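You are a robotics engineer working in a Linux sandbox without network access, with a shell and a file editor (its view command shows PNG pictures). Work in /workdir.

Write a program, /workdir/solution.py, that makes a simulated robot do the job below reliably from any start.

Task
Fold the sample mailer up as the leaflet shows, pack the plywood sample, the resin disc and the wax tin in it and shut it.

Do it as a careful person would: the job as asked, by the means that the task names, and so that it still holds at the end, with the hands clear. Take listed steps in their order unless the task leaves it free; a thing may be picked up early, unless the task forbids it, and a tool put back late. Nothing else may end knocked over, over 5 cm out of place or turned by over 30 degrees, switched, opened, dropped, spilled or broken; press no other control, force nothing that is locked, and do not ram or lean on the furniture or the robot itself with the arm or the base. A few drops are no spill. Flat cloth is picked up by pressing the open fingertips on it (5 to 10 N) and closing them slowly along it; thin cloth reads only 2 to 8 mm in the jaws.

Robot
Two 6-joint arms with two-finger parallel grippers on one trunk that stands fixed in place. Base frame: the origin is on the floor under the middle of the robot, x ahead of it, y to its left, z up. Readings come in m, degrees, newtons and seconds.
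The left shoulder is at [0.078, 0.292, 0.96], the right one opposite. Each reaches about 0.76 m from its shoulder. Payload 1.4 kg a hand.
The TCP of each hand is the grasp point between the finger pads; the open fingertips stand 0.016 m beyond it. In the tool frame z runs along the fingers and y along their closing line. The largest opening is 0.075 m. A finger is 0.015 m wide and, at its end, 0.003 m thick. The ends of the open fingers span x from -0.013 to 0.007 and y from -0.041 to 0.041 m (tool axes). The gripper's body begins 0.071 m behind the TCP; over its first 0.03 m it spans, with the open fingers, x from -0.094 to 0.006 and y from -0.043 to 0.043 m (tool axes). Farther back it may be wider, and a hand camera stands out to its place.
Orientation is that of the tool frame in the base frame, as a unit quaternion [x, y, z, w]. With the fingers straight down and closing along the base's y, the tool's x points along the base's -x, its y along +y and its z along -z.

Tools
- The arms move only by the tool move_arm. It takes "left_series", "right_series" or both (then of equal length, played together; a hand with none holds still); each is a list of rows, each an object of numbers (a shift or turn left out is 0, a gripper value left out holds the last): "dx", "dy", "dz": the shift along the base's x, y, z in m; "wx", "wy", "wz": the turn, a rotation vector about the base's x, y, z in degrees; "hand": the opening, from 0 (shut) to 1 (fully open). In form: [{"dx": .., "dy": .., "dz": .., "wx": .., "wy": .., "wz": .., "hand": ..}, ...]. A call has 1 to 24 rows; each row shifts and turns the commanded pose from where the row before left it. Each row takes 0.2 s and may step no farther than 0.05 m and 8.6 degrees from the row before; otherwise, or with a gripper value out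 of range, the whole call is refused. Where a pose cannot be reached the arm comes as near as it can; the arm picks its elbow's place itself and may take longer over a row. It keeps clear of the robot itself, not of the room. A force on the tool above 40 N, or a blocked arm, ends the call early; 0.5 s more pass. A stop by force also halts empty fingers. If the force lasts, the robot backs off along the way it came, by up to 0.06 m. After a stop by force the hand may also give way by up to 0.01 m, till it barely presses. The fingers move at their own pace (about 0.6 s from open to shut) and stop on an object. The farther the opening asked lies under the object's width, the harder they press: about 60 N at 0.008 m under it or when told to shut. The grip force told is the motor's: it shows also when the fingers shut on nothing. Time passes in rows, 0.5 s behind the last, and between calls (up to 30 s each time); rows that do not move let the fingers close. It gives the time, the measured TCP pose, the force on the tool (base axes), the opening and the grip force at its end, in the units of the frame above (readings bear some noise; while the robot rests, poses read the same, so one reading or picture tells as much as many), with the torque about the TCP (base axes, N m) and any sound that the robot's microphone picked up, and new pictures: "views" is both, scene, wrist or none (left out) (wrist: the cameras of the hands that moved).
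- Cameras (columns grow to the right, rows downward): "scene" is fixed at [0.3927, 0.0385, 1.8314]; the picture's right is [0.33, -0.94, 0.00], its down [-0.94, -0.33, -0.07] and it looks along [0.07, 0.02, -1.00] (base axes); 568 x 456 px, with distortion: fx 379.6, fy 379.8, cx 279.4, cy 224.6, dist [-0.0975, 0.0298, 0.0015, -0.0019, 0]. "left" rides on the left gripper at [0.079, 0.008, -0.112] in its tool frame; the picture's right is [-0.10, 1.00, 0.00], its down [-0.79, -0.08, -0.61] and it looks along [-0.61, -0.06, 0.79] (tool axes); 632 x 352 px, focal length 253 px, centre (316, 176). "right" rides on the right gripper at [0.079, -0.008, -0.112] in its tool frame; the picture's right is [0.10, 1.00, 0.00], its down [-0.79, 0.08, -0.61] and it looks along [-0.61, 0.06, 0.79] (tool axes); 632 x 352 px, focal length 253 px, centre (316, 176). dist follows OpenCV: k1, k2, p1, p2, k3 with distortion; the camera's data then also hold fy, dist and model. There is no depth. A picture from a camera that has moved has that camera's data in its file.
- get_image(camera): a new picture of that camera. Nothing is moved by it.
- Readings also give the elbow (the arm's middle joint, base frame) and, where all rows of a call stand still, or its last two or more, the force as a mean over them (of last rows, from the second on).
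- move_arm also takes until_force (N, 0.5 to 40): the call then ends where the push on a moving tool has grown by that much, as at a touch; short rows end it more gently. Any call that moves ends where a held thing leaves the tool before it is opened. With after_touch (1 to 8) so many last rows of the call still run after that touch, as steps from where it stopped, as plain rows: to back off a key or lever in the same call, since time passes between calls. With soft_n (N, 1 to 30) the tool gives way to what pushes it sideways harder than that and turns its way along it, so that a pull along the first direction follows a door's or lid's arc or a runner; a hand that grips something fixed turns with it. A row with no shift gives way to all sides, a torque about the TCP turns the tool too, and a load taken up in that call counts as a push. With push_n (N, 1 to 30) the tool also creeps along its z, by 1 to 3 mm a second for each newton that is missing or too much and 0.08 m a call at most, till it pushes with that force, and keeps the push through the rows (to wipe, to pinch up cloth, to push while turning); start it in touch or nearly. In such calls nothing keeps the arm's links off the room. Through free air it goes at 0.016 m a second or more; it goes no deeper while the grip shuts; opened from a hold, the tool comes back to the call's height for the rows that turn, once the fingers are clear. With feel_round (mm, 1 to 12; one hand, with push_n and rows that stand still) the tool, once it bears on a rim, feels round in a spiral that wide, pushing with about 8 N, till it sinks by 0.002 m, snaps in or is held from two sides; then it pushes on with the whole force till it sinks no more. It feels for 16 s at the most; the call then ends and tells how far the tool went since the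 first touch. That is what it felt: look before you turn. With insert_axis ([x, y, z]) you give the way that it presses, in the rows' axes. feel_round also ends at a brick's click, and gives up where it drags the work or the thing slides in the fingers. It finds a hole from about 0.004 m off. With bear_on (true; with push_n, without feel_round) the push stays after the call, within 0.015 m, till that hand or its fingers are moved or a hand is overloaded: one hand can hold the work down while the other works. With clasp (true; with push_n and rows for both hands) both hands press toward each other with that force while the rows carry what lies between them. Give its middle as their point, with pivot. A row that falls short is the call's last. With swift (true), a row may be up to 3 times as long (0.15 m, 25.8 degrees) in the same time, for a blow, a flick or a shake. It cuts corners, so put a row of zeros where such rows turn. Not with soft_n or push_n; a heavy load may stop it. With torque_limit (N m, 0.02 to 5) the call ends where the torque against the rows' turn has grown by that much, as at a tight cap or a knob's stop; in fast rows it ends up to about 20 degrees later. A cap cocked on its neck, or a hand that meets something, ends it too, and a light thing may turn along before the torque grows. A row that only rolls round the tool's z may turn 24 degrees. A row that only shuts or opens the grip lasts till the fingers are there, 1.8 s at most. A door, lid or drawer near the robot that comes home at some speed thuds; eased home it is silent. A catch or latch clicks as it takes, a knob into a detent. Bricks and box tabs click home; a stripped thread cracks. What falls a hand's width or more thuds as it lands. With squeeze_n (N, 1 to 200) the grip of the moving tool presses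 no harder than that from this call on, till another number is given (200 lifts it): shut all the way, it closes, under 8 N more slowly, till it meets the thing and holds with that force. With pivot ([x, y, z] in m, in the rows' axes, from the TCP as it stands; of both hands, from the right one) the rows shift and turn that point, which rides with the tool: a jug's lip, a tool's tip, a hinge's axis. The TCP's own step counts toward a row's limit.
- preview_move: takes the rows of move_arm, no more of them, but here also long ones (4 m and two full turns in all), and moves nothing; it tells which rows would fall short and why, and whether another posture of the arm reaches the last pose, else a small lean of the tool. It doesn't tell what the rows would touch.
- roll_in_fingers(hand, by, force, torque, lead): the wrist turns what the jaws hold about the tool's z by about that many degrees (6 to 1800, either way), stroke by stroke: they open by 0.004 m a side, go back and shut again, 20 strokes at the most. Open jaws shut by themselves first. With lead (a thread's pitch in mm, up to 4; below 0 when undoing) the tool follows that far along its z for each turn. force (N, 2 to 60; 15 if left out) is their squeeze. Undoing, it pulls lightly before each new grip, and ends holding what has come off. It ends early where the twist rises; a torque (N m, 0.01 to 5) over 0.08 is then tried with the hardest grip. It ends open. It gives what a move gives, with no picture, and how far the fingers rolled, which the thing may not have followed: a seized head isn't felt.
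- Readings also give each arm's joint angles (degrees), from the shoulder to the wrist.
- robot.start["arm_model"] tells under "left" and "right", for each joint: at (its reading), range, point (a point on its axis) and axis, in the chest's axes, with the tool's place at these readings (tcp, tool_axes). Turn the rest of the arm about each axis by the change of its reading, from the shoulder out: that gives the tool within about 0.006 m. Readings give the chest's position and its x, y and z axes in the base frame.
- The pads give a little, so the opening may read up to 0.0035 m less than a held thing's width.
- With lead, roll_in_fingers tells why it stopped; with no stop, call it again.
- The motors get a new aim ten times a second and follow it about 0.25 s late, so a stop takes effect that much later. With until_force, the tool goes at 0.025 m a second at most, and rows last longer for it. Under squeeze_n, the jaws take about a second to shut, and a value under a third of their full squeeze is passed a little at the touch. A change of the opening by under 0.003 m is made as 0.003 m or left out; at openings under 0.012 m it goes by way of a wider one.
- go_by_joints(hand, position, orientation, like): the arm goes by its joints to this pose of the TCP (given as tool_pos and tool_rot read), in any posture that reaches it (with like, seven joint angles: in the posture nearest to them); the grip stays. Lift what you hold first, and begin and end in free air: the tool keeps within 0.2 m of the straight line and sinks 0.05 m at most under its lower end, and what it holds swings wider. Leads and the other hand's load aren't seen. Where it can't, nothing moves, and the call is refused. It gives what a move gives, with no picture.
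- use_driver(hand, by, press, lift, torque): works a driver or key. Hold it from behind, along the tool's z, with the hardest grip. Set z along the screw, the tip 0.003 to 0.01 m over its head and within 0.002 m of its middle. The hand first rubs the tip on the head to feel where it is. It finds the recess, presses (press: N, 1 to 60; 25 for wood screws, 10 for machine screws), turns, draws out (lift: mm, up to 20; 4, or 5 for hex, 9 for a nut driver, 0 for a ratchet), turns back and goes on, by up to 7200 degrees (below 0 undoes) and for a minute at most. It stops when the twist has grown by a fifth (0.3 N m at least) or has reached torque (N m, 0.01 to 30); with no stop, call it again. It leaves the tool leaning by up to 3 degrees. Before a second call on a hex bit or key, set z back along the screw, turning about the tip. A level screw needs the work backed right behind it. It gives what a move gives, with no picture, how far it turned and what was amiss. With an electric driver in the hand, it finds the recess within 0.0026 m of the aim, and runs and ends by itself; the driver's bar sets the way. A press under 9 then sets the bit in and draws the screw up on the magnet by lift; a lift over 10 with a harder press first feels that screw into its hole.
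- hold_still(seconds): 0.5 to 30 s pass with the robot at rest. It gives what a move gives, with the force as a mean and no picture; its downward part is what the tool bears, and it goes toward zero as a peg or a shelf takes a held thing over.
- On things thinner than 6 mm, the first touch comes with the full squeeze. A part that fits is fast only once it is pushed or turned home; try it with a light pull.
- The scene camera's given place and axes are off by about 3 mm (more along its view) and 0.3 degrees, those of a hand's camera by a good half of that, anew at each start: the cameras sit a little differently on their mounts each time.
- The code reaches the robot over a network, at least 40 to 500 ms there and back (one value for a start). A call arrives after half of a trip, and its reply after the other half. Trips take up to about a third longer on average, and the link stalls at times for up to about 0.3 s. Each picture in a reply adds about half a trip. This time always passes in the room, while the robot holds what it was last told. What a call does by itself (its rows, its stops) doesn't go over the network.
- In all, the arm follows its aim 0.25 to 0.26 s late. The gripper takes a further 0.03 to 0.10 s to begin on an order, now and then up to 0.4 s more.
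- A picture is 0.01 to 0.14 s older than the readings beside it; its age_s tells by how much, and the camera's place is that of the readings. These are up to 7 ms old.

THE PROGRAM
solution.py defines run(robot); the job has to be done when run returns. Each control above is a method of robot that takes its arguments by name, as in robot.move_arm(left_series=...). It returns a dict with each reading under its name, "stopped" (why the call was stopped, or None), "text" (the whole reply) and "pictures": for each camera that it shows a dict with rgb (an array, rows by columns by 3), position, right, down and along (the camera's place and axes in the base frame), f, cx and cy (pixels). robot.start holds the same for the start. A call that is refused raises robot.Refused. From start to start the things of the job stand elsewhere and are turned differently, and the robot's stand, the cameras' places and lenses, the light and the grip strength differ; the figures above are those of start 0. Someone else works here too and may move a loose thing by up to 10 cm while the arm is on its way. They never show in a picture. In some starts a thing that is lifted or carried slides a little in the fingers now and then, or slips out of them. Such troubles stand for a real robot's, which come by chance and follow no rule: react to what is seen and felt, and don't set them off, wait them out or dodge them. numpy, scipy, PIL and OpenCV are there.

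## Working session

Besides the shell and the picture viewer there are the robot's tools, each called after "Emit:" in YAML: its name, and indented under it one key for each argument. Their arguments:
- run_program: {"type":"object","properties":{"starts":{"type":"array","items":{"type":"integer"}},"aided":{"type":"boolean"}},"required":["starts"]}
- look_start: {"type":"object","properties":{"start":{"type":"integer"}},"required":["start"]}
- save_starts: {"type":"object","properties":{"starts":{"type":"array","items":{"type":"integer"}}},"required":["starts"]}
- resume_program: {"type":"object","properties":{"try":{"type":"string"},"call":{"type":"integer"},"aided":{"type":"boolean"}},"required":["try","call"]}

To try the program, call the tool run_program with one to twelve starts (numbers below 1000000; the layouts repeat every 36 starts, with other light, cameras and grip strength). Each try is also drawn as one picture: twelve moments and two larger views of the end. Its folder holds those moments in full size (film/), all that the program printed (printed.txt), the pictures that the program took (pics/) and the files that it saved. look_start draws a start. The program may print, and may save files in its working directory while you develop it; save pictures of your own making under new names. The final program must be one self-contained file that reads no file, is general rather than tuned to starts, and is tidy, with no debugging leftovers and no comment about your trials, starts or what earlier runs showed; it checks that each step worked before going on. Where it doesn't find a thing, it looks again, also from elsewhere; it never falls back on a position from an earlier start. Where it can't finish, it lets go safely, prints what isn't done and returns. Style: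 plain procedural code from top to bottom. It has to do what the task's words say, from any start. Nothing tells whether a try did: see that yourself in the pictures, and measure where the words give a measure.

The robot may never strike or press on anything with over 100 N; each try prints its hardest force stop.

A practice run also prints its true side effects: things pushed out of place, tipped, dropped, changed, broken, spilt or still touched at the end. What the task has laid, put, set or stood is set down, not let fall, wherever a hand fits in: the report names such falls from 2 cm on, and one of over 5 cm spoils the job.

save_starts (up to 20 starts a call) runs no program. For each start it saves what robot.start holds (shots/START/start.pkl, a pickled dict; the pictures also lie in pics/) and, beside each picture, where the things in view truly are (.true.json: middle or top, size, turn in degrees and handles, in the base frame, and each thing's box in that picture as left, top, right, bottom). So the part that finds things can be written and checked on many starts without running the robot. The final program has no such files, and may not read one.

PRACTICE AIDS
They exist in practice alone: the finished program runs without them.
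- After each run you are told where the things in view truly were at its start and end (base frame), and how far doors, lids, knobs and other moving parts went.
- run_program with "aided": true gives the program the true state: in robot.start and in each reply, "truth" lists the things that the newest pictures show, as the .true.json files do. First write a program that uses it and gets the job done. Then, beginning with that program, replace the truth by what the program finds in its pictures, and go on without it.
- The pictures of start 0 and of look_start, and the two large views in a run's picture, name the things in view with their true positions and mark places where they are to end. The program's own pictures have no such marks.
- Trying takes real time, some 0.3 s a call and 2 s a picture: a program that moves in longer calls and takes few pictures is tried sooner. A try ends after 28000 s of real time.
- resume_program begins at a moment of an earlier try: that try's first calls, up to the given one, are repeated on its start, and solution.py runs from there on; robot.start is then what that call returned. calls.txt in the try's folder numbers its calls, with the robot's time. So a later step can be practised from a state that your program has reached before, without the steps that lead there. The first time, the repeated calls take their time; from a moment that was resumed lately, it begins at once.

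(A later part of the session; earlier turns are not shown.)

```bash
cd /workdir && cat src/c_move.py
```

```text
# ---------------------------------------------------------------- moving
# A pose is (TCP position, tool axes, opening), truly, in the base frame.

def take(reply):
    S["reply"] = reply
    return reply


def command_for(hand, position, tool):
    """The pose to ask for so that the hand truly gets to this one."""
    q = inverse(hand, position, tool)
    return forward(hand, q - S["x"][OFFSETS[hand]])[:2]


def aimed(hand):
    """The true pose that the hand was last sent to."""
    position, tool, opening = S["sent"][hand]
    return (*forward(hand, inverse(hand, position, tool) + S["x"][OFFSETS[hand]])[:2], opening)


def margin(hand, pose):
    """Degrees left to the nearest joint limit at this pose."""
    q = inverse(hand, pose[0], pose[1]) - S["x"][OFFSETS[hand]]
    return min((q - RANGE[:, 0]).min(), (RANGE[:, 1] - q).min())


def move(speed=150.0, **paths):
    """Takes one hand or both through their lists of poses, in step."""
    options = {key: paths.pop(key) for key in list(paths) if key not in HANDS}
    rows = {hand: [] for hand in paths}
    for k in range(max(len(path) for path in paths.values())):
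        legs, count = {}, 1.0
        for hand, path in paths.items():
            position, tool, opening = path[min(k, len(path) - 1)]
            position, tool = command_for(hand, position, tool)
            shift, spin = position - S["sent"][hand][0], turn_between(S["sent"][hand][1], tool)
            count = max(count, np.linalg.norm(shift) / (0.2 * speed), np.linalg.norm(spin) / 8.4)
            legs[hand], S["sent"][hand] = (shift, spin, opening), (position, tool, opening)
        count = int(np.ceil(count - 1e-6))
        for hand, (shift, spin, opening) in legs.items():
            values = [*(shift / count / 1000), *(spin / count), min(1.0, opening / 75)]
            rows[hand] += [dict(zip(("dx", "dy", "dz", "wx", "wy", "wz", "hand"), map(float, values)))] * count
    for first in range(0, max(len(series) for series in rows.values()), 24):
        reply = take(S["robot"].move_arm(**{hand + "_series": series[first:first + 24]
                                            for hand, series in rows.items()}, **options))
        if reply["stopped"] or "out of reach" in reply["text"]:
            for hand in HANDS:
                S["sent"][hand] = (*read_pose(hand), S["sent"][hand][2])
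            return False
    return True


def shifted(pose, shift):
    return pose[0] + shift, pose[1], pose[2]


def press(hand, force, stiffness=6.0):
    """Lowers a hand in small steps till it bears on something with this force."""
    top = aimed(hand)
    depth = 0.0
    while depth < 26:
        missing = force - S["reply"][hand + "_force"][2]
        if missing < 2 and true_arm(hand)[0][2] > top[0][2] - depth + 0.8:
            return
        depth += np.clip(missing / stiffness, 1.0, 3.5)
        if not go(hand, shifted(top, [0, 0, -depth]), speed=40):
            break
    raise Trouble(f"the {hand} hand finds nothing firm to press on")


def held(heading, lean=0.0, toward=0.0):
    """Tool axes: the camera looks along heading, and the hand leans from upright towards a direction."""
    return turn([-lean * sin(toward), lean * cos(toward), 0]) @ turn([0, 0, heading]) @ DOWN


def at(hand, tip, tool, opening=0.0, finger=0):
    """A pose given in the mailer's frame as for the right hand, mirrored for the left.

    tip is the place of the middle between the fingertips, or, with finger, of the pad's end on that side."""
    position = np.array(tip, float) - tool @ (TIP + [0, finger * opening / 2, 0])
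    if hand == "left":
        position, tool = position * [-1, 1, 1], np.diag([-1.0, 1, 1]) @ tool @ np.diag([1.0, -1, 1])
    r, origin = mailer_frame()
    return origin + r @ position, r @ tool, opening


def local(hand, pose, finger=0):
    """Where the fingertip is in this pose, in the terms of at()."""
    r, origin = mailer_frame()
    side = -SIDE[hand]
    return r.T @ (pose[0] + pose[1] @ (TIP + [0, side * finger * pose[2] / 2, 0]) - origin) * [side, 1, 1]


def tip_of(hand, finger=0):
    return local(hand, (*true_arm(hand)[:2], S["reply"][hand + "_opening"] * 1000), finger)


def look(*names):
    """Takes new pictures and refines the state from them; returns the best share of outline that was matched."""
    best = 0.0
    for name in names:
        picture = S["robot"].get_image(camera=name)["pictures"][name]
        S["pictures"][name] = picture
        best = max(best, use_picture(name, picture))
    return best


def balls(hand, pose):
    """The hand and forearm as balls: centre and radius."""
    position, tool, _ = pose
    _, _, points, axes = forward(hand, inverse(hand, position, tool))
    local = np.array([[-3, 0, 0, 14], [-14, 0, -40, 26], [-20, 22, -86, 30], [-20, -22, -86, 30], [-68, 22, -86, 30],
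                      [-68, -22, -86, 30], [-44, 0, -130, 40], [30, 0, -125, 18], [78, 0, -120, 22]], float)
    links = [[*points[4], 45], [*(points[3] + points[4]) / 2, 45], [*(points[4] + 60 * SIDE[hand] * axes[4]), 36]]
    links += [[*(points[3] + (points[2] - points[3]) * k / 5), 45] for k in range(6)]
    return np.vstack([np.c_[position + local[:, :3] @ tool.T, local[:, 3]], links])


def apart(a, b):
    return (np.linalg.norm(a[:, None, :3] - b[:, :3], axis=2) - a[:, 3:] - b[:, 3]).min()


def reachable(hand, pose):
    """Whether the arm gets to this pose with its joints off their limits and its wrist off the chest."""
    if margin(hand, pose) < 5:
        return False
    wrist = balls(hand, pose)[:12]
    beyond = np.maximum(0, np.c_[wrist[:, 0] - 125, abs(wrist[:, 1]) - 400, abs(wrist[:, 2] - 890) - 30])
    return (np.linalg.norm(beyond, axis=1) - wrist[:, 3]).min() > 25




def go(hand, *poses, speed=150.0, **options):
    return move(speed, **{hand: list(poses)}, **options)


def finger_skin(opening):
    """Points on the surface of both fingers, in the tool frame."""
    z = np.arange(14, -60, -1.5)
    back, thick = (np.interp(-z, (-14, 12, 60), values) for values in ((-5, -25.6, -60), (2.3, 6.4, 24)))
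    return np.vstack([np.c_[back + (7 - back) * a, s * (opening / 2 + thick * b), z]
                      for a in (0, 0.33, 0.67, 1) for b in (0, 1) for s in (1, -1)])


def against(hand, panel, spot, angles, tool, gap=0.0, opening=0.0, finger=0, level=False):
    """The pose in which a finger just touches a panel's outer face, its tip opposite a spot of the flat blank.

    As in at(), all is given as for the right hand. With level, the finger is not put lower than the spot."""
    r, shift = panel_frames(angles)[panel]
    away = -r[:, 2]
    if level and away[2] < 0:
        away = away * [1, 1, 0] / np.hypot(*away[:2])
    skin, ray = finger_skin(opening), r.T @ away
    skin = [*spot, 0] + (skin[finger * skin[:, 1] >= 0] - TIP - [0, finger * opening / 2, 0]) @ (r.T @ tool).T
    backs = -skin[:, 2] / ray[2]
    corners = cv2.convexHull(PANELS[panel][3][:, :2].astype(np.float32))[:, 0]
    runs, offsets = np.roll(corners, -1, 0) - corners, (skin + backs[:, None] * ray)[:, None, :2] - corners
    inside = (runs[:, 0] * offsets[..., 1] - runs[:, 1] * offsets[..., 0] >= 0).all(1)
    return at(hand, r @ [*spot, 0] + shift + away * (backs[inside].max(initial=0) + gap), tool, opening, finger)


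def hold(hand, spot, tool, force=22):
    """Presses the card down at a spot, and keeps pressing while the other hand works."""
    go(hand, at(hand, (*spot, 70), tool), at(hand, (*spot, 6), tool))
    press(hand, force)


def let_go(hand, rise=50.0):
    go(hand, shifted(aimed(hand), [0, 0, rise]))


def follow(hand, poses, lead=(0, 0, 0), speed=120):
    """Takes a hand through these poses against a load: each aim leads its pose by what the hand trailed before.

    Returns False, at once, where the hand is blocked."""
    lead = np.array(lead, float)
    for pose in poses:
        arrived = go(hand, shifted(pose, lead), speed=speed)
        miss = pose[0] - true_arm(hand)[0]
        if S.get('talk'): snap('scene'); say(f'miss {miss} lead {lead}', hand)
        if not arrived or miss[2] < -7:
            return False
        lead = np.clip(lead + 0.8 * miss, [-28, -28, -7], [28, 28, 10])
    return True
```

```bash
cd /workdir && cat src/f_fold.py src/z_debug.py; cat build.sh; cat exp.py
```

```text
# ---------------------------------------------------------------- folding

def wait(seconds):
    take(S["robot"].hold_still(seconds=seconds))


def poke(hand, name, y, tool, lift):
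    """Gets a flat panel to stand off the table, by a push on its edge and a quick lift through the given places."""
    def pad(x, z):
        return at(hand, (x, y, z), tool, 60, -1)

    edge = 135.5 if name == "wing" else 219.0
    go(hand, pad(edge + 8, 45))
    look(hand)
    for push in (18, 21, 24, 24):
        go(hand, pad(edge + 7, 5))
        press(hand, 10, 4)
        level = tip_of(hand, -1)[2]
        go(hand, pad(edge + 6, level), pad(edge - push, level), speed=40)
        say(f'push {push} level {level:.1f}', hand, finger=-1)
        go(hand, *[pad(x - push, z + level) for x, z in lift], speed=250)
        wait(2)
        say('up', hand, finger=-1)
        go(hand, pad(edge, lift[-1][1]), pad(edge + 12, 45))
        expect({hand + " " + name: 20}, 12)
        if name == "top":
            expect({hand + " outer": 2, hand + " inner": 2}, 3)
        may_have_slid(1.5, 0.7)
        look(hand)
        say('free', hand, finger=-1); est()
        if sum(folds()[hand + " " + crease] for crease in (["wing"] if name == "wing" else ["outer", "top", "inner"])) > 15:
            return
    raise Trouble(f"the {hand} {name} did not come up")


def lid_tool(angle):
    return held(*[np.interp(angle, [0, 40, 75, 110, 146], values) for values in
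                  ([65, 62, 85, 130, 170], [52, 52, 48, 42, 35], [-25, -27, -10, 10, 20])])


def lift_by_wing(hand, crease, angle):
    """Slides a finger under the raised wing to its root, and bends the blank up about a crease that is held down."""
    tool = held(80, 54, -12)

    def root(lift, x=80):
        return at(hand, turn([lift, 0, 0]) @ [x, 165 - crease, 0] + [0, crease, 0], tool)

    go(hand, at(hand, (150, 165, 60), tool), at(hand, (146, 165, 5), tool))
    go(hand, at(hand, (89, 165, 5), tool), speed=60)
    say('wedged', hand)
    go(hand, root(5, 84), *map(root, np.linspace(12, angle, 7)), speed=120)
    wait(3)
    snap('scene'); say('lifted', hand)
    go(hand, *map(root, np.linspace(angle, 22, 6)[1:]))
    go(hand, root(18, 150))


def own_folds(hand, **changes):
    """The creases' angles with this hand's end of the box taken as the right one."""
    angles = {name.replace(hand, "right"): angle for name, angle in folds().items() if OTHER[hand] not in name}
    return {**angles, **{name if name in PANELS else "right " + name.replace("_", " "): angle
                         for name, angle in changes.items()}}


def ear_tool(name, angle):
    if name == "front ear":
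        return held(45, 33, -10)
    return held(*[np.interp(angle, [0, 45, 90, 120, 155], values) for values in
                  ([45, 45, 45, 48, 55], [43, 41, 42, 42, 42], [-15, -18, -55, -80, -92])])


def fold_ear(hand, name):
    """Sweeps an ear round till it nearly lies on its wall, so that it springs back to square."""
    def pose(angle, gap=0.0):
        return against(hand, "right " + name, (122, -64 if name == "front ear" else 66),
                       own_folds(hand, **{name: angle}), ear_tool(name, angle), gap)

    r, _ = mailer_frame()
    outward = r @ [-SIDE[hand], 0, 0]
    start = folds()[hand + " " + name]
    go(hand, shifted(pose(start, 10), 50 * outward + [0, 0, 50]), pose(start, 10))
    say('before', hand)
    follow(hand, map(pose, (25, 50, 75, 100, 122, 142, 157, 160)))
    wait(3)
    say('held', hand)
    go(hand, *[pose(angle, 4) for angle in (135, 110, 85, 65)])
    go(hand, shifted(pose(65, 4), 50 * outward + [0, 0, 50]))
    expect({hand + " " + name: 92}, 8)


def push_front(hand, angles, seconds):
    """Bends the front wall in through these angles."""
    tool = held(180, 38, 0)

    def pose(angle, gap=0.0):
        spot = (38, -46.5 - np.interp(angle, [28, 60, 90], [26, 38, 47]))
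        return against(hand, "front", spot, own_folds(hand, front=angle), tool, gap, level=True)

    start = folds()["front"]
    go(hand, shifted(pose(start, 12), [0, 0, 50]), pose(start, 12))
    follow(hand, map(pose, angles), mailer_frame()[0] @ [0, 12 if start < 50 else 3, 0])
    wait(seconds)
    say('held', hand)
    go(hand, *[pose(angle, 4) for angle in (130, 110, 90, 70) if angle < angles[-1]])
    go(hand, at(hand, (100, -100, 90), tool))
    expect({"front": 81}, 4)


def push_back(hand, angles, seconds):
    """Bends the back wall in through these angles, by a push on the far corner of the flap."""
    def pose(angle, gap=0.0):
        bent = np.interp(angle, [start, start + 20], [0, 10 if start < 55 else 4])
        return against(hand, "flap", (64, 215), own_folds(hand, back=angle, lid=bent), lid_tool(angle), gap)

    start, outward = folds()["back"], mailer_frame()[0] @ [-SIDE[hand], 0, 0]
    go(hand, at(hand, (200, 60, 150), lid_tool(start)), shifted(pose(start, 14), 100 * outward), pose(start, 14))
    follow(hand, map(pose, angles))
    wait(seconds)
    say('held', hand)
    go(hand, *[pose(angle, 4) for angle in (125, 105, 85, 65) if angle < angles[-1]])
    go(hand, shifted(pose(65, 4), 110 * outward))
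    expect({"back": 79, "lid": 2}, 4)


def roll_side(hand):
    """Raises a side's outer wall, rolls the inner wall over the ears and squeezes its tab into the slot."""
    def pose(total, gap=0.0):
        outer = min(90.0, max(0.0, total - bent - 10))
        rest = total - outer
        angles = own_folds(hand, outer=outer, top=min(90.0, 0.7 * rest), inner=rest - min(90.0, 0.7 * rest))
        tool = held(90, *[np.interp(total, [20, 60, 100, 135], values)
                          for values in ([52, 42, 32, 29], [-10, -25, -60, -90])])
        tip = local(hand, against(hand, "right inner", (202, -4), angles, tool, gap, 0, 1))
        opening = np.interp(total, [115, 160], [0, 1]) * (np.interp(total, [205, 235], [116, 104]) - tip[0])
        return at(hand, tip, tool, opening, 1)

    bent = folds()[hand + " top"] + folds()[hand + " inner"]
    start = bent + folds()[hand + " outer"]
    go(hand, at(hand, (250, -4, 50), held(90, 52, -10)), at(hand, (232, -4, 7), held(90, 52, -10)))
    say('before', hand)
    if not follow(hand, map(pose, (start + 10, 55, 80, 105, 130, 150, 170, 187, 203, 220, 237, 252))):
        raise Trouble('blocked')
    tool = held(90, 29, -90)
    go(hand, at(hand, (95, -4, 20), tool, 18))
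    say('near', hand)
    go(hand, at(hand, (95, -4, 20), tool, 0), squeeze_n=25)
    wait(1)
    snap('scene'); say('squeezed', hand)
    go(hand, at(hand, (95, -4, 20), tool, 34), at(hand, (95, -4, 20), tool, 34), squeeze_n=200)
    go(hand, at(hand, (95, -30, 80), tool, 34), at(hand, (170, -30, 100), tool, 34))
    expect({hand + " " + name: 90 for name in ("outer", "top", "inner")}, 3)
# ==== development only
import pickle, copy, time, os
np.set_printoptions(precision=1, suppress=True, linewidth=220)
LOG=[]; MOVES=[]; T0=time.time()
SHORT={'front wall':'front','back wall':'back','lid':'lid','tuck flap':'flap'}
for _h in HANDS:
    SHORT.update({_h+' '+a:_h+' '+b for a,b in (('front ear','front ear'),('back ear','back ear'),('lid wing','wing'),('outer wall','outer'),('wall top','top'),('inner wall','inner'))})
def abbr(n): return ''.join(w[0] for w in n.split()).upper() if ' ' in n else n
def truth_of(r):
    T={t['name']:t for t in (r.get('truth') or [])}
    return T,{SHORT[k[14:]]:t['now'] for k,t in T.items() if k[14:] in SHORT}
def say(tag,*hands,**kw):
    r=S['reply']; T,A=truth_of(r); m=T.get('sample mailer')
    print(f"#{S.get('n',0)} {r['time']:.0f}s/{time.time()-T0:.0f} {tag}",*[f"{h[0].upper()} {tip_of(h,kw.get('finger',0))} F{np.array(r[h+'_force'])} o{r[h+'_opening']*1000:.0f}" for h in hands],
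          ' '.join(f"{abbr(k)}={A[k]:.1f}" for k in CREASES if k in A and abs(A[k])>=0.3), (f"M{np.array(m['centre'])*1000} {m['yaw']:.0f} t{m['tilt']}" if m else ''),flush=True)
def est(tag=''):
    sd=np.sqrt(np.diag(S['cov']))[FOLDS]
    print('   est',tag,S['x'][POSE],' '.join(f"{abbr(k)}={a:.0f}~{s:.0f}" for (k,a),s in zip(folds().items(),sd) if abs(a)>=2),flush=True)
_take=take
def take(reply):
    S['n']=S.get('n',0)+1
    extra=[x for x in reply['text'].split('\n') if x and not x.startswith(('left_','right_','time','chest','stops so far')) and 'joints allow' not in x]
    if any('as much as was asked' in x for x in extra): pass
    elif extra or reply['stopped']: print('   !!',S['n'],[x[:260] for x in extra] or reply['stopped'],flush=True)
    MOVES.append((S['n'],copy.deepcopy(S['sent']),{k:v for k,v in reply.items() if k!='pictures'},S['x'].copy()))
    return _take(reply)
_use=use_picture
def use_picture(name,picture):
    S['n']=S.get('n',0)+1
    before=(S['x'].copy(),S['cov'].copy(),dict(S['grey']))
    share=_use(name,picture)
    LOG.append(dict(n=S['n'],name=name,picture=picture,reply={k:v for k,v in S['reply'].items() if k!='pictures'},before=before,x=S['x'].copy(),share=share))
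    if share<0.7: print('   pic',S['n'],name,round(share,2))
    return share
def checkpoint():
    pickle.dump({k:v for k,v in S.items() if k!='robot'},open(f"state_{S['n']}.pkl",'wb')); print('   checkpoint',S['n'],flush=True)
def restore(robot,path):
    S.update(pickle.load(open(path,'rb'))); S['robot']=robot; S['reply']=dict(S['reply'],**{k:v for k,v in robot.start.items() if k!='pictures'}) if 'left_tool_pos' in robot.start else S['reply']
def aided_start(robot):
    start_state(); S.update(robot=robot,reply=robot.start,pictures={},n=0)
    S['sent']={h:(*read_pose(h),75.0) for h in HANDS}
    m=truth_of(robot.start)[0]['sample mailer']
    for j,v in enumerate([m['centre'][0]*1000,m['centre'][1]*1000,m['yaw']]): reset(j,v,0.6)
def snap(*names):
    for n in names:
        r=S['robot'].get_image(camera=n); S['n']+=1
        if 'truth' in r: S['reply']=dict(S['reply'],truth=r['truth'])
def run(robot):
    try: experiment(robot)
    finally: pickle.dump(LOG,open('log.pkl','wb')); pickle.dump(MOVES,open('moves.pkl','wb'))
def sync():
    """aided: take mailer pose and folds from the truth"""
    T,A=truth_of(S['reply']); m=T.get('sample mailer')
    if m:
        for j,v in enumerate([m['centre'][0]*1000,m['centre'][1]*1000,m['yaw']]): reset(j,v,0.6)
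    expect(A,0.5)
def rewind(robot,run,state,n):
    """state of an earlier checkpoint, with the commands and estimate of call n of that run"""
    restore(robot,f'/workdir/runs/{state}')
    m=[m for m in pickle.load(open(f'/workdir/runs/{run}/moves.pkl','rb')) if m[0]<=n][-1]
    S['sent'],S['x'],S['n']=m[1],m[3],n
    if 'left_tool_pos' not in robot.start or robot.start['time']==0: S['reply']=m[2]
#!/bin/bash
# build.sh exp.py : development build
cd /workdir; cat src/[a-y]_*.py src/z_debug.py $1 > solution.py; python3 -m py_compile solution.py && date


def experiment(robot):
    rewind(robot,'042_start15','039_start15/state_219.pkl',247); S['talk']=1
    a,b='left','right'; T=held(90,29,-90)
    def P(z,o,y=-4): return at(b,(94.5,y,z),T,o)
    def show(t): snap('scene'); say(t,b)
    for z,o,sq in ((22,0,25),):
        go(b,P(z,o),squeeze_n=sq); go(b,P(z,o),P(z,o),squeeze_n=sq); show('squeezed')
    for z in (19,16,14,12,10):
        go(b,P(z,0)); show(f'down {z}')
        if S['reply'][b+'_force'][2]>28: break
    go(b,P(20,0)); go(b,P(20,14),squeeze_n=200); show('eased')
    go(b,P(44,14),speed=60); go(b,P(44,10)); wait(.5); show('high')
    for z in (41,38,35,32,29):
        go(b,P(z,10)); show(f'down {z}')
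        if S['reply'][b+'_force'][2]>28: break
    snap('right')
    go(b,P(32,30),P(32,30)); show('open')
```

```bash
cd /workdir && cat chk.py opt.py mock.py k5.py; cat slide_draft.py
```

```text
# offline clearance checks
exec(open('/workdir/dev.py').read())
from scipy.spatial import cKDTree, ConvexHull
def hull_pts(P,step=5):
    out=[]
    for tri in ConvexHull(P,qhull_options='QJ').simplices:
        a,b,c=P[tri]; n=int(max(np.linalg.norm(a-b),np.linalg.norm(a-c),np.linalg.norm(b-c))/step)+1
        for i in range(n+1):
            for j in range(n+1-i): out.append(a+(b-a)*i/n+(c-a)*j/n)
    out=np.array(out); return out[np.unique(np.round(out/3),axis=0,return_index=True)[1]]
_HP={}
def hand_pts(op):
    op=round(op/3)*3
    if op not in _HP:
        H=hand_hulls(op); _HP[op]=(hull_pts(H[0],7),np.vstack([hull_pts(h,4) for h in H[1:]]))
    return _HP[op]
def line(a,b,r,n=10): return np.c_[np.linspace(a,b,n),np.full(n,r)]
def arm_spheres(hand,pose):
    p,t,op=pose; q=inverse(hand,p,t); _,_,J,AX=forward(hand,q); body,fing=hand_pts(op); s=SIDE[hand]
    L=lambda v:p+t@np.array(v,float)
    return {'finger':np.c_[p+fing@t.T,np.zeros(len(fing))],'body':np.c_[p+body@t.T,np.zeros(len(body))],
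      'motor':line(L([-44,0,-125]),J[4],38),'cam':line(L([0,0,-130]),L([85,8*s,-120]),16),'yawmotor':line(J[4]+AX[4]*s*35,J[4]+AX[4]*s*64,33,4),'wrist':line(J[4],J[3],42),'fore':line(J[2],J[3],42,20),'upper':line(J[1],J[2],45,20)}
def gap(A,B):
    if A[0,3]==0 and B[0,3]==0: return cKDTree(A[:,:3]).query(B[:,:3])[0].min()
    return cKDTree(A[:,:3]).query(B[:,:3])[0].min()-A[0,3]-B[0,3]
def hands_gap(pl,pr):
    A,B=arm_spheres('left',pl),arm_spheres('right',pr)
    return min((gap(a,b),ka,kb) for ka,a in A.items() for kb,b in B.items())
def chest_gap(hand,pose):
    A=arm_spheres(hand,pose); best=[]
    for k,a in A.items():
        if k in('upper',): continue
        d=np.maximum(0,np.maximum(np.array([-130,-400,860])-a[:,:3],a[:,:3]-[125,400,920])); best.append(((np.linalg.norm(d,axis=1)-a[:,3]).min(),k))
    return min(best)
def table_gap(hand,pose):
    return min(((a[:,2]-a[:,3]).min()-TABLE,k) for k,a in arm_spheres(hand,pose).items() if k!='finger')
def panel_gaps(hand,pose,angles,limit=10):
    r,o=mailer_frame(); F=panel_frames(angles); out={}
    A=arm_spheres(hand,pose)
    for n,(a,b) in F.items():
        poly=PANELS[n][3][:,:2]; e=np.roll(poly,-1,0)-poly; nn=np.c_[e[:,1],-e[:,0]]/np.linalg.norm(e,axis=1)[:,None]
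        if n=='front': poly=poly[[0,-3,-2,-1]]; e=np.roll(poly,-1,0)-poly; nn=np.c_[e[:,1],-e[:,0]]/np.linalg.norm(e,axis=1)[:,None]
        for k,P in A.items():
            l=((P[:,:3]-o)@r-b)@a
            d2=((l[:,None,:2]-poly)*nn).sum(2).max(1); dz=abs(l[:,2]-CARD/2)-CARD/2
            d=np.where((d2<0)&(dz<0),np.maximum(d2,dz),np.hypot(np.maximum(d2,0),np.maximum(dz,0)))-P[:,3]
            if d.min()<limit: out[n+'/'+k]=round(float(d.min()))
    return out
def place(x,y,yaw):
    start_state(); S['x'][POSE]=x,y,yaw
def report(tag,angles=None,**poses):
    txt=tag+': '
    for h,p in poses.items():
        q=inverse(h,p[0],p[1]); m=np.minimum(q-RANGE[:,0],RANGE[:,1]-q); c=chest_gap(h,p); t=table_gap(h,p)
        txt+=f"{h[0].upper()} m{m.min():.0f}(j{m.argmin()+1})"+(f" chest{c[0]:.0f}{c[1]}" if c[0]<60 else '')+(f" table{t[0]:.0f}{t[1]}" if t[0]<30 else '')+' '
        if angles is not None: txt+=str(panel_gaps(h,p,angles))+' '
    if len(poses)==2:
        g=hands_gap(poses['left'],poses['right']); txt+=f"hands {g[0]:.0f} {g[1]}-{g[2]}"
    print(txt)

def tipm(hand,pose,finger=0):
    r,o=mailer_frame(); s=-SIDE[hand]
    return r.T@(pose[0]+pose[1]@(TIP+[0,s*finger*pose[2]/2,0])-o)*[s,1,1]
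def mir(A): return {k.replace('right','LL').replace('left','right').replace('LL','left'):v for k,v in A.items()}
# search of tool orientations: best(posefn, angles, ignore)
exec(open('/workdir/chk.py').read())
def sparse(op,_c={}):
    op=round(op/5)*5
    if op not in _c:
        H=hand_hulls(op); f=np.vstack([hull_pts(h,7) for h in H[1:]]); b=hull_pts(H[0],13)
        _c[op]=np.vstack([np.c_[f,np.zeros(len(f))],np.c_[b,np.zeros(len(b))],line(np.array([-44,0,-125.]),np.array([-44,0,-166.]),38,3),line(np.array([0,0,-130.]),np.array([85,-8,-120.]),16,6)])
    return _c[op]
def gaps(pose,angles,ignore=()):
    r,o=mailer_frame(); P=sparse(pose[2]); W=((pose[0]+P[:,:3]@pose[1].T)-o)@r; out={}
    for n,(a,b) in panel_frames(angles).items():
        if n in ignore: continue
        poly=PANELS[n][3][:,:2]
        if n=='front': poly=poly[[0,-3,-2,-1]]
        e=np.roll(poly,-1,0)-poly; nn=np.c_[e[:,1],-e[:,0]]/np.linalg.norm(e,axis=1)[:,None]
        l=(W-b)@a; d2=((l[:,None,:2]-poly)*nn).sum(2).max(1); dz=abs(l[:,2]-CARD/2)-CARD/2
        out[n]=(np.hypot(np.maximum(d2,0),np.maximum(dz,0))-P[:,3]).min()
    return out
def contact(pose,angles,panel):
    """flat coordinates of the nearest finger point on the panel"""
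    r,o=mailer_frame(); W=((pose[0]+finger_skin(pose[2])@pose[1].T)-o)@r; a,b=panel_frames(angles)[panel]; l=(W-b)@a
    poly=cv2.convexHull(PANELS[panel][3][:,:2].astype(np.float32))[:,0]; e=np.roll(poly,-1,0)-poly; nn=np.c_[e[:,1],-e[:,0]]/np.linalg.norm(e,axis=1)[:,None]
    d2=((l[:,None,:2]-poly)*nn).sum(2).max(1); dz=abs(l[:,2]-CARD/2)-CARD/2
    return l[np.hypot(np.maximum(d2,0),np.maximum(dz,0)).argmin(),:2]
def margins(posefn,tool,places=((400,0,-90),(325,0,-90))):
    m=99
    for p in places:
        S['x'][POSE]=p; P=posefn(tool); m=min(m,margin('right',P)); 
        if not reachable('right',P): m=min(m,0)
    return m
# mock.py [x y yaw] : runs solution.py on a kinematic robot; tells reach, chest, table, hand-hand and (with -p) panel gaps
import sys,os,pickle,numpy as np,traceback
args=[a for a in sys.argv[1:] if not a.startswith('-') or a[1].isdigit()]; PAN='-p' in sys.argv; VERB='-v' in sys.argv
pose=[float(a) for a in args[:3]] if args else [393,75,-89]
os.makedirs('/tmp/mock',exist_ok=True); os.chdir('/tmp/mock')
exec(open('/workdir/solution.py').read())
_c=open('/workdir/chk.py').read(); exec(_c[_c.index('from scipy.spatial'):_c.index('def place(')])
class Mock:
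    class Refused(Exception): pass
    def __init__(s):
        s.start=pickle.load(open('/workdir/shots/15/start.pkl','rb')); s.t=0; s.n=0; s.f=dict(left=0,right=0)
        s.start['truth']=[dict(name='sample mailer',centre=[pose[0]/1000,pose[1]/1000,.741],yaw=pose[2],tilt=0)]
        s.p={h:[np.array(s.start[h+'_tool_pos'])*1000,Rotation.from_quat(s.start[h+'_tool_rot']).as_matrix(),75.] for h in HANDS}
    def reply(s,stopped=None):
        r=dict(s.start,time=s.t,stopped=stopped,text='',pictures={})
        for h,(p,t,o) in s.p.items():
            low=min((p+t@(TIP+[0,f*o/2,0]))[2] for f in(1,-1))-TABLE; s.f[h]=max(0,2-low)*5; p=p+[0,0,max(0,2-low)]
            r.update({h+'_force':[0,0,s.f[h]],h+'_tool_pos':p/1000,h+'_tool_rot':Rotation.from_matrix(t).as_quat(),h+'_opening':o/1000,h+'_joint angles':np.insert(inverse(h,p,t),2,0)})
        return r
    def move_arm(s,**k):
        ser={h:k[h+'_series'] for h in HANDS if h+'_series' in k}; n=max(map(len,ser.values())); assert 1<=n<=24
        s.t+=.6; worst={}; stop=None
        def note(key,v,lim):
            if v<lim: worst[key]=min(worst.get(key,99),round(v))
        for i in range(n):
            s.t+=.2
            for h,rows in ser.items():
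                r=rows[i]; d=np.array([r.get(a,0) for a in('dx','dy','dz')])*1000; w=np.array([r.get(a,0) for a in('wx','wy','wz')],float)
                assert np.linalg.norm(d)<=50.01 and np.linalg.norm(w)<=8.6,(d,w)
                P=s.p[h]; P[0]=P[0]+d; P[1]=turn(w)@P[1]; P[2]=r.get('hand',P[2]/75)*75
                low=min((P[0]+P[1]@(TIP+[0,f*P[2]/2,0]))[2] for f in(1,-1))-TABLE
                if 'until_force' in k and low<0: P[0][2]-=low; stop='touch'
                if 'push_n' in k and low<15: P[0][2]-=low-3
                q=inverse(h,P[0],P[1]); m=np.minimum(q-RANGE[:,0],RANGE[:,1]-q); note(f'{h[0]} j{m.argmin()+1}',m.min(),10)
                if i%2==0 or i==n-1:
                    c=chest_gap(h,P); note(f'{h[0]} chest {c[1]}',c[0],32); c=table_gap(h,P); note(f'{h[0]} table {c[1]}',c[0],12)
                    if PAN:
                        for kk,v in panel_gaps(h,P,{**folds(),**LIVE},4).items(): note(f'{h[0]} {kk}',v,4)
            if i%2==0 or i==n-1:
                if apart(balls('left',s.p['left']),balls('right',s.p['right']))<45:
                    g=hands_gap(s.p['left'],s.p['right']); note(f'hands {g[1]}-{g[2]}',g[0],28)
            if stop: break
        for key in [k for k,v in worst.items() if k.endswith('/finger') and v>=-1 and any(w in k for w in ('bottom',))]: del worst[key]
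        if worst:
            st=[f"{f.name}:{f.lineno}" for f in traceback.extract_stack() if f.filename=='<string>' and f.name not in('move','go','run')][-2:]
            print('  WARN',st,worst)
        return s.reply(stop)
    def hold_still(s,seconds): s.t+=seconds; return s.reply()
    def get_image(s,camera): s.t+=.3; return dict(s.reply(),pictures=s.start['pictures'])
LIVE={}
_against=against; _expect=expect; _follow=follow; FOLLOWING=[0]
def against(hand,panel,spot,angles,*a,**k):
    if FOLLOWING[0]: LIVE.clear(); LIVE.update({n.replace('right',hand):v for n,v in angles.items()})
    return _against(hand,panel,spot,angles,*a,**k)
def follow(*a,**k):
    FOLLOWING[0]=1; r=_follow(*a,**k); FOLLOWING[0]=0; LIVE.clear(); return r
def use_picture(name,picture): return 1.0
if not VERB: say=est=lambda *a,**k:None
checkpoint=lambda:None
_restore=restore
def restore(robot,path):
    _restore(robot,path); S['x'][19:]=0
    for h in HANDS: robot.p[h]=[*map(np.array,S['sent'][h][:2]),S['sent'][h][2]]
    if args: S['x'][POSE]=pose
    S['reply']=robot.reply()
m=Mock(); run(m); print('mock ok, sim time',round(m.t))
exec(open('/workdir/opt.py').read())
import itertools
base={'front':81,'back':79,'right wing':28,'left wing':28,'right outer':90,'right top':68,'right inner':112,'left outer':90,'left top':90,'left inner':90}
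for k in ('front ear','back ear'): base['right '+k]=base['left '+k]=90
IGN=('right outer','right top','right inner','right front ear','right back ear')
def atA(tip,tool): # other (left) hand, given in the right hand's terms without mirroring
    r,o=mailer_frame(); return o+r@(np.array(tip,float)-tool@TIP), r@tool, 0.0
def coarse(hand,pose):
    p,t,op=pose; q=inverse(hand,p,t); _,_,J,AX=forward(hand,q); s=SIDE[hand]; P=sparse(op)
    return [np.c_[p+P[P[:,3]==0,:3]@t.T,P[P[:,3]==0,3]], np.vstack([np.c_[p+P[P[:,3]>0,:3]@t.T,P[P[:,3]>0,3]],line(J[4]+AX[4]*s*35,J[4]+AX[4]*s*64,33,2),line(J[4],J[3],42,3),line(J[2],J[3],42,8)])]
def hg(A,B):
    a,b=np.vstack([A[0][::3],A[1]]),np.vstack([B[0][::3],B[1]])
    return min(cKDTree(A[0][:,:3]).query(B[0][:,:3])[0].min(),apart(A[1],b),apart(a,B[1]))
place(400,0,-90)
Bs=[]
for lean,y,z in itertools.product((29,36,43,50),(-25,-18,-10,-2),(24,32,40)):
    fn=lambda T:at('right',(94.5,y,z),T,10); T=held(90,lean,-90); S['x'][POSE]=400,0,-90
    g=gaps(fn(T),base,IGN); k=min(g,key=g.get)
    if g[k]>3:
        c=coarse('right',fn(T)); m=margins(fn,T); Bs.append((lean,y,z,round(g[k]),k,round(m),c))
for b in Bs: print(b[:6])
As=[]
S['x'][POSE]=400,0,-90
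for h,lean,to,y in itertools.product((-20,0,20,45,70,90,110),(10,20,30,40,50),(100,130,155,180,205,230),(22,30,38)):
    T=held(h,lean,to); P=atA((91,y,65),T)
    if margin('left',P)<10: continue
    g=gaps(P,base,('right top','right inner','right outer','right back ear')); k=min(g,key=g.get)
    if g[k]>4: As.append((h,lean,to,y,round(g[k]),k,coarse('left',P)))
print(len(As))
res=[]
for b in Bs:
    if b[:3] not in [x[:3] for x in Bs if x[1]==min(y[1] for y in Bs if y[0]==x[0] and y[2]==x[2])]: continue
    for a in As: res.append((round(hg(a[-1],b[-1])),b[:3],a[:6]))
res.sort(key=lambda x:-x[0])
for lean in (10,20,30,40,50):
    for r in [x for x in res if x[2][1]==lean][:5]: print(r)
# ---------------------------------------------------------------- sliding the flat blank

def placed(pose, points):
    """Where points of the blank lie in the base frame when it has this pose."""
    return np.asarray(points, float)[..., :2] @ turn([0, 0, pose[2]])[:2, :2].T + pose[:2]


def pressing(hand, point, height):
    """Shut fingers on a point, the hand leaning towards its shoulder."""
    bearing = np.degrees(np.arctan2(point[1] - 300 * SIDE[hand], point[0] - 60))
    tool = held(bearing, 22, bearing + 180 - 25 * SIDE[hand])
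    return np.array([*point, TABLE + height]) - tool @ TIP, tool, 0.0


def press_points(path):
    """A point of the blank for each hand that it can press on all along this path, or None."""
    spots = [(x, y) for x in (-190, -130, -65, 0, 65, 130, 190) for y in (-15, 15)]
    spots += [(x, y) for x in (-65, 0, 65) for y in (-72, 75, 150)] + [(-45, 215), (45, 215)]
    tracks = {hand: [] for hand in HANDS}
    for hand in HANDS:
        for spot in spots:
            track = np.array([placed(pose, spot) for pose in path])
            poses = [pressing(hand, point, 0) for point in track]
            if track[:, 0].min() > S["edge"] + 20 and all(reachable(hand, pose) for pose in poses):
                tracks[hand].append((spot, [balls(hand, pose) for pose in poses]))
    best, choice = 0, None
    for left, left_balls in tracks["left"]:
        for right, right_balls in tracks["right"]:
            span = min(260, np.hypot(left[0] - right[0], left[1] - right[1]))
            gap = min(90, *map(apart, left_balls, right_balls))
            if span > 110 and gap > 35 and span * gap > best:
                best, choice = span * gap, {"left": left, "right": right}
    return choice


def slide_along(path):
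    """Slides the blank along as much of the path as both hands can follow in one stroke."""
    for end in range(len(path), 1, -1):
        spots = press_points(path[:end])
        if spots:
            break
    else:
        raise Trouble("the hands cannot reach the blank")

    def over(poses, height):
        return {hand: [pressing(hand, placed(pose, spots[hand]), height[hand]) for pose in poses] for hand in HANDS}

    print(spots, end, len(path))
    move(**over(path[:1], dict.fromkeys(HANDS, 60)))
    move(**over(path[:1], dict.fromkeys(HANDS, 15)))
    level = {hand: 15 - touch_down(hand) - 2 for hand in HANDS}
    say(f'touched {level}', 'left', 'right')
    move(speed=30, **over(path[:1], level))
    say('pressed', 'left', 'right')
    for k in range(1, end, 2):
        move(speed=90, **over(path[k:k + 2], level), **S['opt'])
        say(f'slid {path[k + 1]}', 'left', 'right')
    move(**over(path[end - 1:end], dict.fromkeys(HANDS, 60)))
    for hand in HANDS:
        S["sent"][hand] = (*read_pose(hand), 0.0)
    S["x"][POSE] = path[end - 1]
    may_have_slid(8, 3)
```

```bash
cd /workdir && cat runs/043_start15/printed.txt | tail -40; cat runs/042_start15/printed.txt | tail -40; ls runs/042_start15/pics runs/043_start15/pics; ls start0/pics
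```

```text
#250 312s/33 squeezed R [97.2 -4.4 23.4] F[1.2 1.2 4.5] o9 front=81.2 back=79.3 LFE=87.6 LBE=83.0 RFE=89.6 RBE=89.6 RO=90.2 RT=68.9 RI=111.2 M[398.  88. 741.] -90 t0
#252 314s/35 down 19 R [97.5 -4.1 22.9] F[-4.1 -3.   8.1] o9 front=81.2 back=79.3 LFE=87.6 LBE=83.0 RFE=89.6 RBE=89.6 RO=90.2 RT=68.9 RI=111.2 M[398.  88. 741.] -90 t0
#254 315s/37 down 16 R [97.7 -4.1 22.4] F[-2.1 -0.4 12.8] o9 front=81.2 back=79.3 LFE=87.6 LBE=83.0 RFE=89.6 RBE=89.6 RO=90.2 RT=68.9 RI=111.1 M[399.  88. 741.] -90 t0
#256 316s/40 down 14 R [97.8 -3.9 21.7] F[-4.2 -1.7 15.7] o9 front=81.2 back=79.3 LFE=87.6 LBE=83.0 RFE=89.8 RBE=89.8 RO=90.4 RT=69.1 RI=111.0 M[399.  88. 741.] -90 t0
#258 317s/42 down 12 R [98.  -3.9 21.3] F[-6.  -2.2 19.7] o9 front=81.2 back=79.3 LFE=87.6 LBE=83.0 RFE=89.8 RBE=89.9 RO=90.4 RT=69.3 RI=110.7 M[399.  88. 741.] -90 t0
#260 318s/44 down 10 R [98.3 -3.8 20.9] F[-6.4 -2.7 23.1] o9 front=81.2 back=79.3 LFE=87.6 LBE=83.0 RFE=89.9 RBE=89.9 RO=90.4 RT=69.8 RI=110.2 M[399.  88. 741.] -90 t0
#263 321s/48 eased R [96.7 -3.6 21.8] F[-2.  -2.7  1.4] o14 front=81.2 back=79.3 LFE=87.6 LBE=83.0 RFE=89.3 RBE=89.3 RO=89.6 RT=69.7 RI=106.6 M[399.  88. 741.] -90 t0
#267 325s/54 high R [96.7 -3.5 44.8] F[ 2.   1.9 -1.1] o10 front=81.1 back=79.2 LFE=87.6 LBE=83.0 RFE=90.4 RBE=89.8 RO=90.3 RT=68.7 RI=109.1 M[399.  88. 741.] -90 t0
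#269 326s/56 down 41 R [97.5 -3.2 44.1] F[0.3 0.8 3.3] o10 front=81.1 back=79.2 LFE=87.6 LBE=83.0 RFE=90.4 RBE=89.9 RO=90.4 RT=68.8 RI=109.1 M[399.  88. 741.] -90 t0
#271 327s/58 down 38 R [97.4 -3.  42.8] F[-0.2 -0.2  4.8] o10 front=81.1 back=79.2 LFE=87.6 LBE=83.0 RFE=90.4 RBE=89.9 RO=90.4 RT=68.8 RI=109.1 M[399.  87. 741.] -90 t0
#273 328s/61 down 35 R [96.9 -2.6 39.5] F[-1.7 -2.5  4.6] o10 front=81.1 back=79.2 LFE=87.6 LBE=83.0 RFE=90.4 RBE=89.9 RO=90.4 RT=68.8 RI=109.0 M[399.  87. 741.] -90 t0
#275 329s/63 down 32 R [97.1 -2.1 36.6] F[-1.1 -1.   5.9] o10 front=81.1 back=79.2 LFE=87.6 LBE=83.0 RFE=90.4 RBE=89.9 RO=90.4 RT=68.8 RI=109.6 M[399.  87. 741.] -90 t0
#277 331s/66 down 29 R [97.  -1.5 33.7] F[ 1.4 -0.2  4.8] o10 front=81.1 back=79.2 LFE=87.6 LBE=83.0 RFE=90.4 RBE=90.0 RO=90.4 RT=68.7 RI=109.8 M[399.  87. 741.] -90 t0
#280 332s/69 open R [93.9 -1.2 34.6] F[-0.8  0.   0.6] o30 front=81.1 back=79.1 LFE=87.6 LBE=83.0 RFE=89.1 RBE=88.9 RO=88.2 RT=65.6 RI=90.1 M[399.  87. 741.] -90 t0
#222 289s/11 hold L [46.  -2.4  5.8] F[-10.6   6.2  24.6] o0 front=81.4 back=79.1 LFE=87.6 LBE=83.0 LW=26.7 RFE=92.7 RT=11.5 RI=3.2 M[397.  89. 741.] -90 t0
#223 291s/15 before R [231.3  -2.6   8.5] F[-1.  -0.9  2. ] o0 front=81.4 back=79.1 lid=1.4 LFE=87.6 LBE=83.0 LW=26.7 RT=11.5 RI=3.2 M[397.  89. 741.] -90 t0
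#225 292s/19 miss [-1.2  1.3 -0. ] lead [0. 0. 0.] R [204.2  -2.7   9.6] F[ 2.8 -1.5 -2.3] o0 front=81.4 back=79.1 lid=1.4 LFE=87.6 LBE=83.0 LW=26.7 RO=1.7 RT=16.6 RI=6.7 M[397.  89. 741.] -90 t0
#227 294s/23 miss [-1.4  2.5 -0.2] lead [-1.  1. -0.] R [183.4  -2.5  62.6] F[ 0.6  0.5 -1.9] o0 front=81.4 back=79.1 LFE=87.6 LBE=83.0 RFE=92.7 RBE=87.4 RO=22.9 RT=24.2 RI=11.1 M[397.  88. 741.] -90 t0
#229 295s/27 miss [0.7 0.9 0.6] lead [-2.1  3.  -0.2] R [146.5  -4.6  91.3] F[ 0.6 -0.9 -2.9] o0 front=81.4 back=79.1 LFE=87.6 LBE=83.0 RFE=92.7 RBE=87.4 RO=47.6 RT=25.8 RI=11.9 M[397.  88. 741.] -90 t0
#231 297s/30 miss [ 1.9 -1.6 -1.8] lead [-1.6  3.8  0.3] R [102.   -5.8 105.4] F[-3.3 -5.1  0.6] o0 front=81.4 back=79.1 LFE=87.6 LBE=83.0 RFE=92.7 RBE=87.4 RO=76.4 RT=22.9 RI=10.2 M[398.  88. 741.] -90 t0
#233 298s/32 miss [-0.5 -0.5 -1.7] lead [-0.1  2.5 -1.1] R [80.4 -3.3 99.9] F[-3.8 -4.8 -0.2] o14 front=81.4 back=79.0 LFE=87.6 LBE=83.0 RFE=92.6 RBE=92.0 RO=90.7 RT=28.9 RI=13.3 M[398.  88. 741.] -90 t0
#235 300s/35 miss [-1.2 -2.7 -1.1] lead [-0.5  2.1 -2.5] R [80.5 -2.8 89.3] F[-2.2 -1.9  2.2] o42 front=81.3 back=79.0 LFE=87.6 LBE=83.0 RFE=94.6 RBE=93.4 RO=91.0 RT=45.3 RI=16.7 M[398.  88. 741.] -90 t0
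#237 302s/38 miss [-3.3 -3.  -1.1] lead [-1.4 -0.1 -3.4] R [82.3 -0.6 75.6] F[-0.6  0.9  1.7] o61 front=81.3 back=78.9 LFE=87.6 LBE=83.0 RFE=92.7 RBE=89.6 RO=90.1 RT=64.1 RI=16.3 M[398.  88. 741.] -90 t0
#239 303s/42 miss [-1.8 -1.8 -0.7] lead [-4.  -2.5 -4.3] R [82.4 -2.  62.1] F[-0.2  0.6  2.8] o64 front=81.3 back=78.9 LFE=87.6 LBE=83.0 RFE=92.7 RBE=89.1 RO=88.8 RT=80.1 RI=16.0 M[398.  88. 741.] -90 t0
#241 305s/47 miss [-1.1 -0.4 -0.3] lead [-5.5 -3.9 -4.9] R [84.4 -2.6 49.5] F[0.5 0.  3.8] o61 front=81.2 back=79.1 LFE=87.6 LBE=83.0 RFE=92.7 RBE=89.1 RO=88.6 RT=83.8 RI=28.7 M[398.  88. 741.] -90 t0
#243 307s/54 miss [0.7 1.2 0.4] lead [-6.4 -4.2 -5.1] R [85.6 -4.5 36.7] F[-0.3  0.   2.8] o51 front=81.2 back=79.3 LFE=87.6 LBE=83.0 RFE=90.8 RBE=88.9 RO=88.3 RT=84.8 RI=46.5 M[398.  88. 741.] -90 t0
#245 308s/61 miss [ 1.5 -0.5  1.2] lead [-5.8 -3.3 -4.8] R [85.1 -5.2 27.2] F[0.3 0.1 2.9] o36 front=81.2 back=79.3 LFE=87.6 LBE=83.0 RFE=89.0 RBE=88.9 RO=88.3 RT=84.8 RI=61.5 M[398.  88. 741.] -90 t0
#247 310s/67 miss [ 0.7  1.4 -0.2] lead [-4.6 -3.7 -3.9] R [91.9 -4.6 23.2] F[-1.9  0.   3.2] o27 front=81.2 back=79.4 LFE=87.6 LBE=83.0 RFE=89.1 RBE=89.0 RO=88.7 RT=80.1 RI=80.2 M[398.  88. 741.] -90 t0
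   !! 248 ['stopped in row 1 (right hand): the held thing left the tool; the commanded pose is now the measured one']
#248 312s/74 near R [93.3 -4.5 23.3] F[-1.  -0.7  0.8] o17 front=81.2 back=79.4 LFE=87.6 LBE=83.0 RFE=89.4 RBE=90.5 RO=89.7 RT=76.9 RI=92.0 M[398.  88. 741.] -90 t0
#251 315s/90 squeezed R [97.1 -4.6 22.5] F[-2.  -0.5  8.9] o9 front=81.2 back=79.3 LFE=87.6 LBE=83.0 RFE=89.6 RBE=89.7 RO=90.2 RT=68.5 RI=111.5 M[398.  88. 741.] -90 t0
   pic 255 right 0.61
#255 319s/110 rolled R [167.1 -31.4 100. ] F[ 3.8  1.9 -0.6] o34 front=81.1 back=79.2 LFE=87.6 LBE=83.0 LW=26.7 RFE=88.7 RO=51.2 RT=48.0 RI=62.2 M[398.  87. 741.] -91 t0
   est  [398.4  89.7 -89.7] front=83~4 back=78~1 lid=3~2 LFE=92~8 LBE=93~8 LW=28~1 RFE=95~8 RBE=94~8 RO=90~3 RT=90~3 RI=90~3
   checkpoint 255
runs/042_start15/pics:
262_right.json
262_right.png
268_scene.json
268_scene.png
270_scene.json
270_scene.png
272_scene.json
272_scene.png
274_scene.json
274_scene.png
276_scene.json
276_scene.png
278_scene.json
278_scene.png
280_scene.json
280_scene.png
282_scene.json
282_scene.png
284_scene.json
284_scene.png
286_scene.json
286_scene.png
288_scene.json
288_scene.png
290_scene.json
290_scene.png
294_scene.json
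294_scene.png
297_scene.json
297_scene.png
298_right.json
298_right.png

runs/043_start15/pics:
292_scene.json
292_scene.png
295_scene.json
295_scene.png
297_scene.json
297_scene.png
299_scene.json
299_scene.png
301_scene.json
301_scene.png
303_scene.json
303_scene.png
305_scene.json
305_scene.png
308_scene.json
308_scene.png
312_scene.json
312_scene.png
314_scene.json
314_scene.png
316_scene.json
316_scene.png
318_scene.json
318_scene.png
320_scene.json
320_scene.png
322_scene.json
322_scene.png
323_right.json
323_right.png
325_scene.json
325_scene.png
000_left.json
000_left.png
000_right.json
000_right.png
000_scene.json
000_scene.png
```

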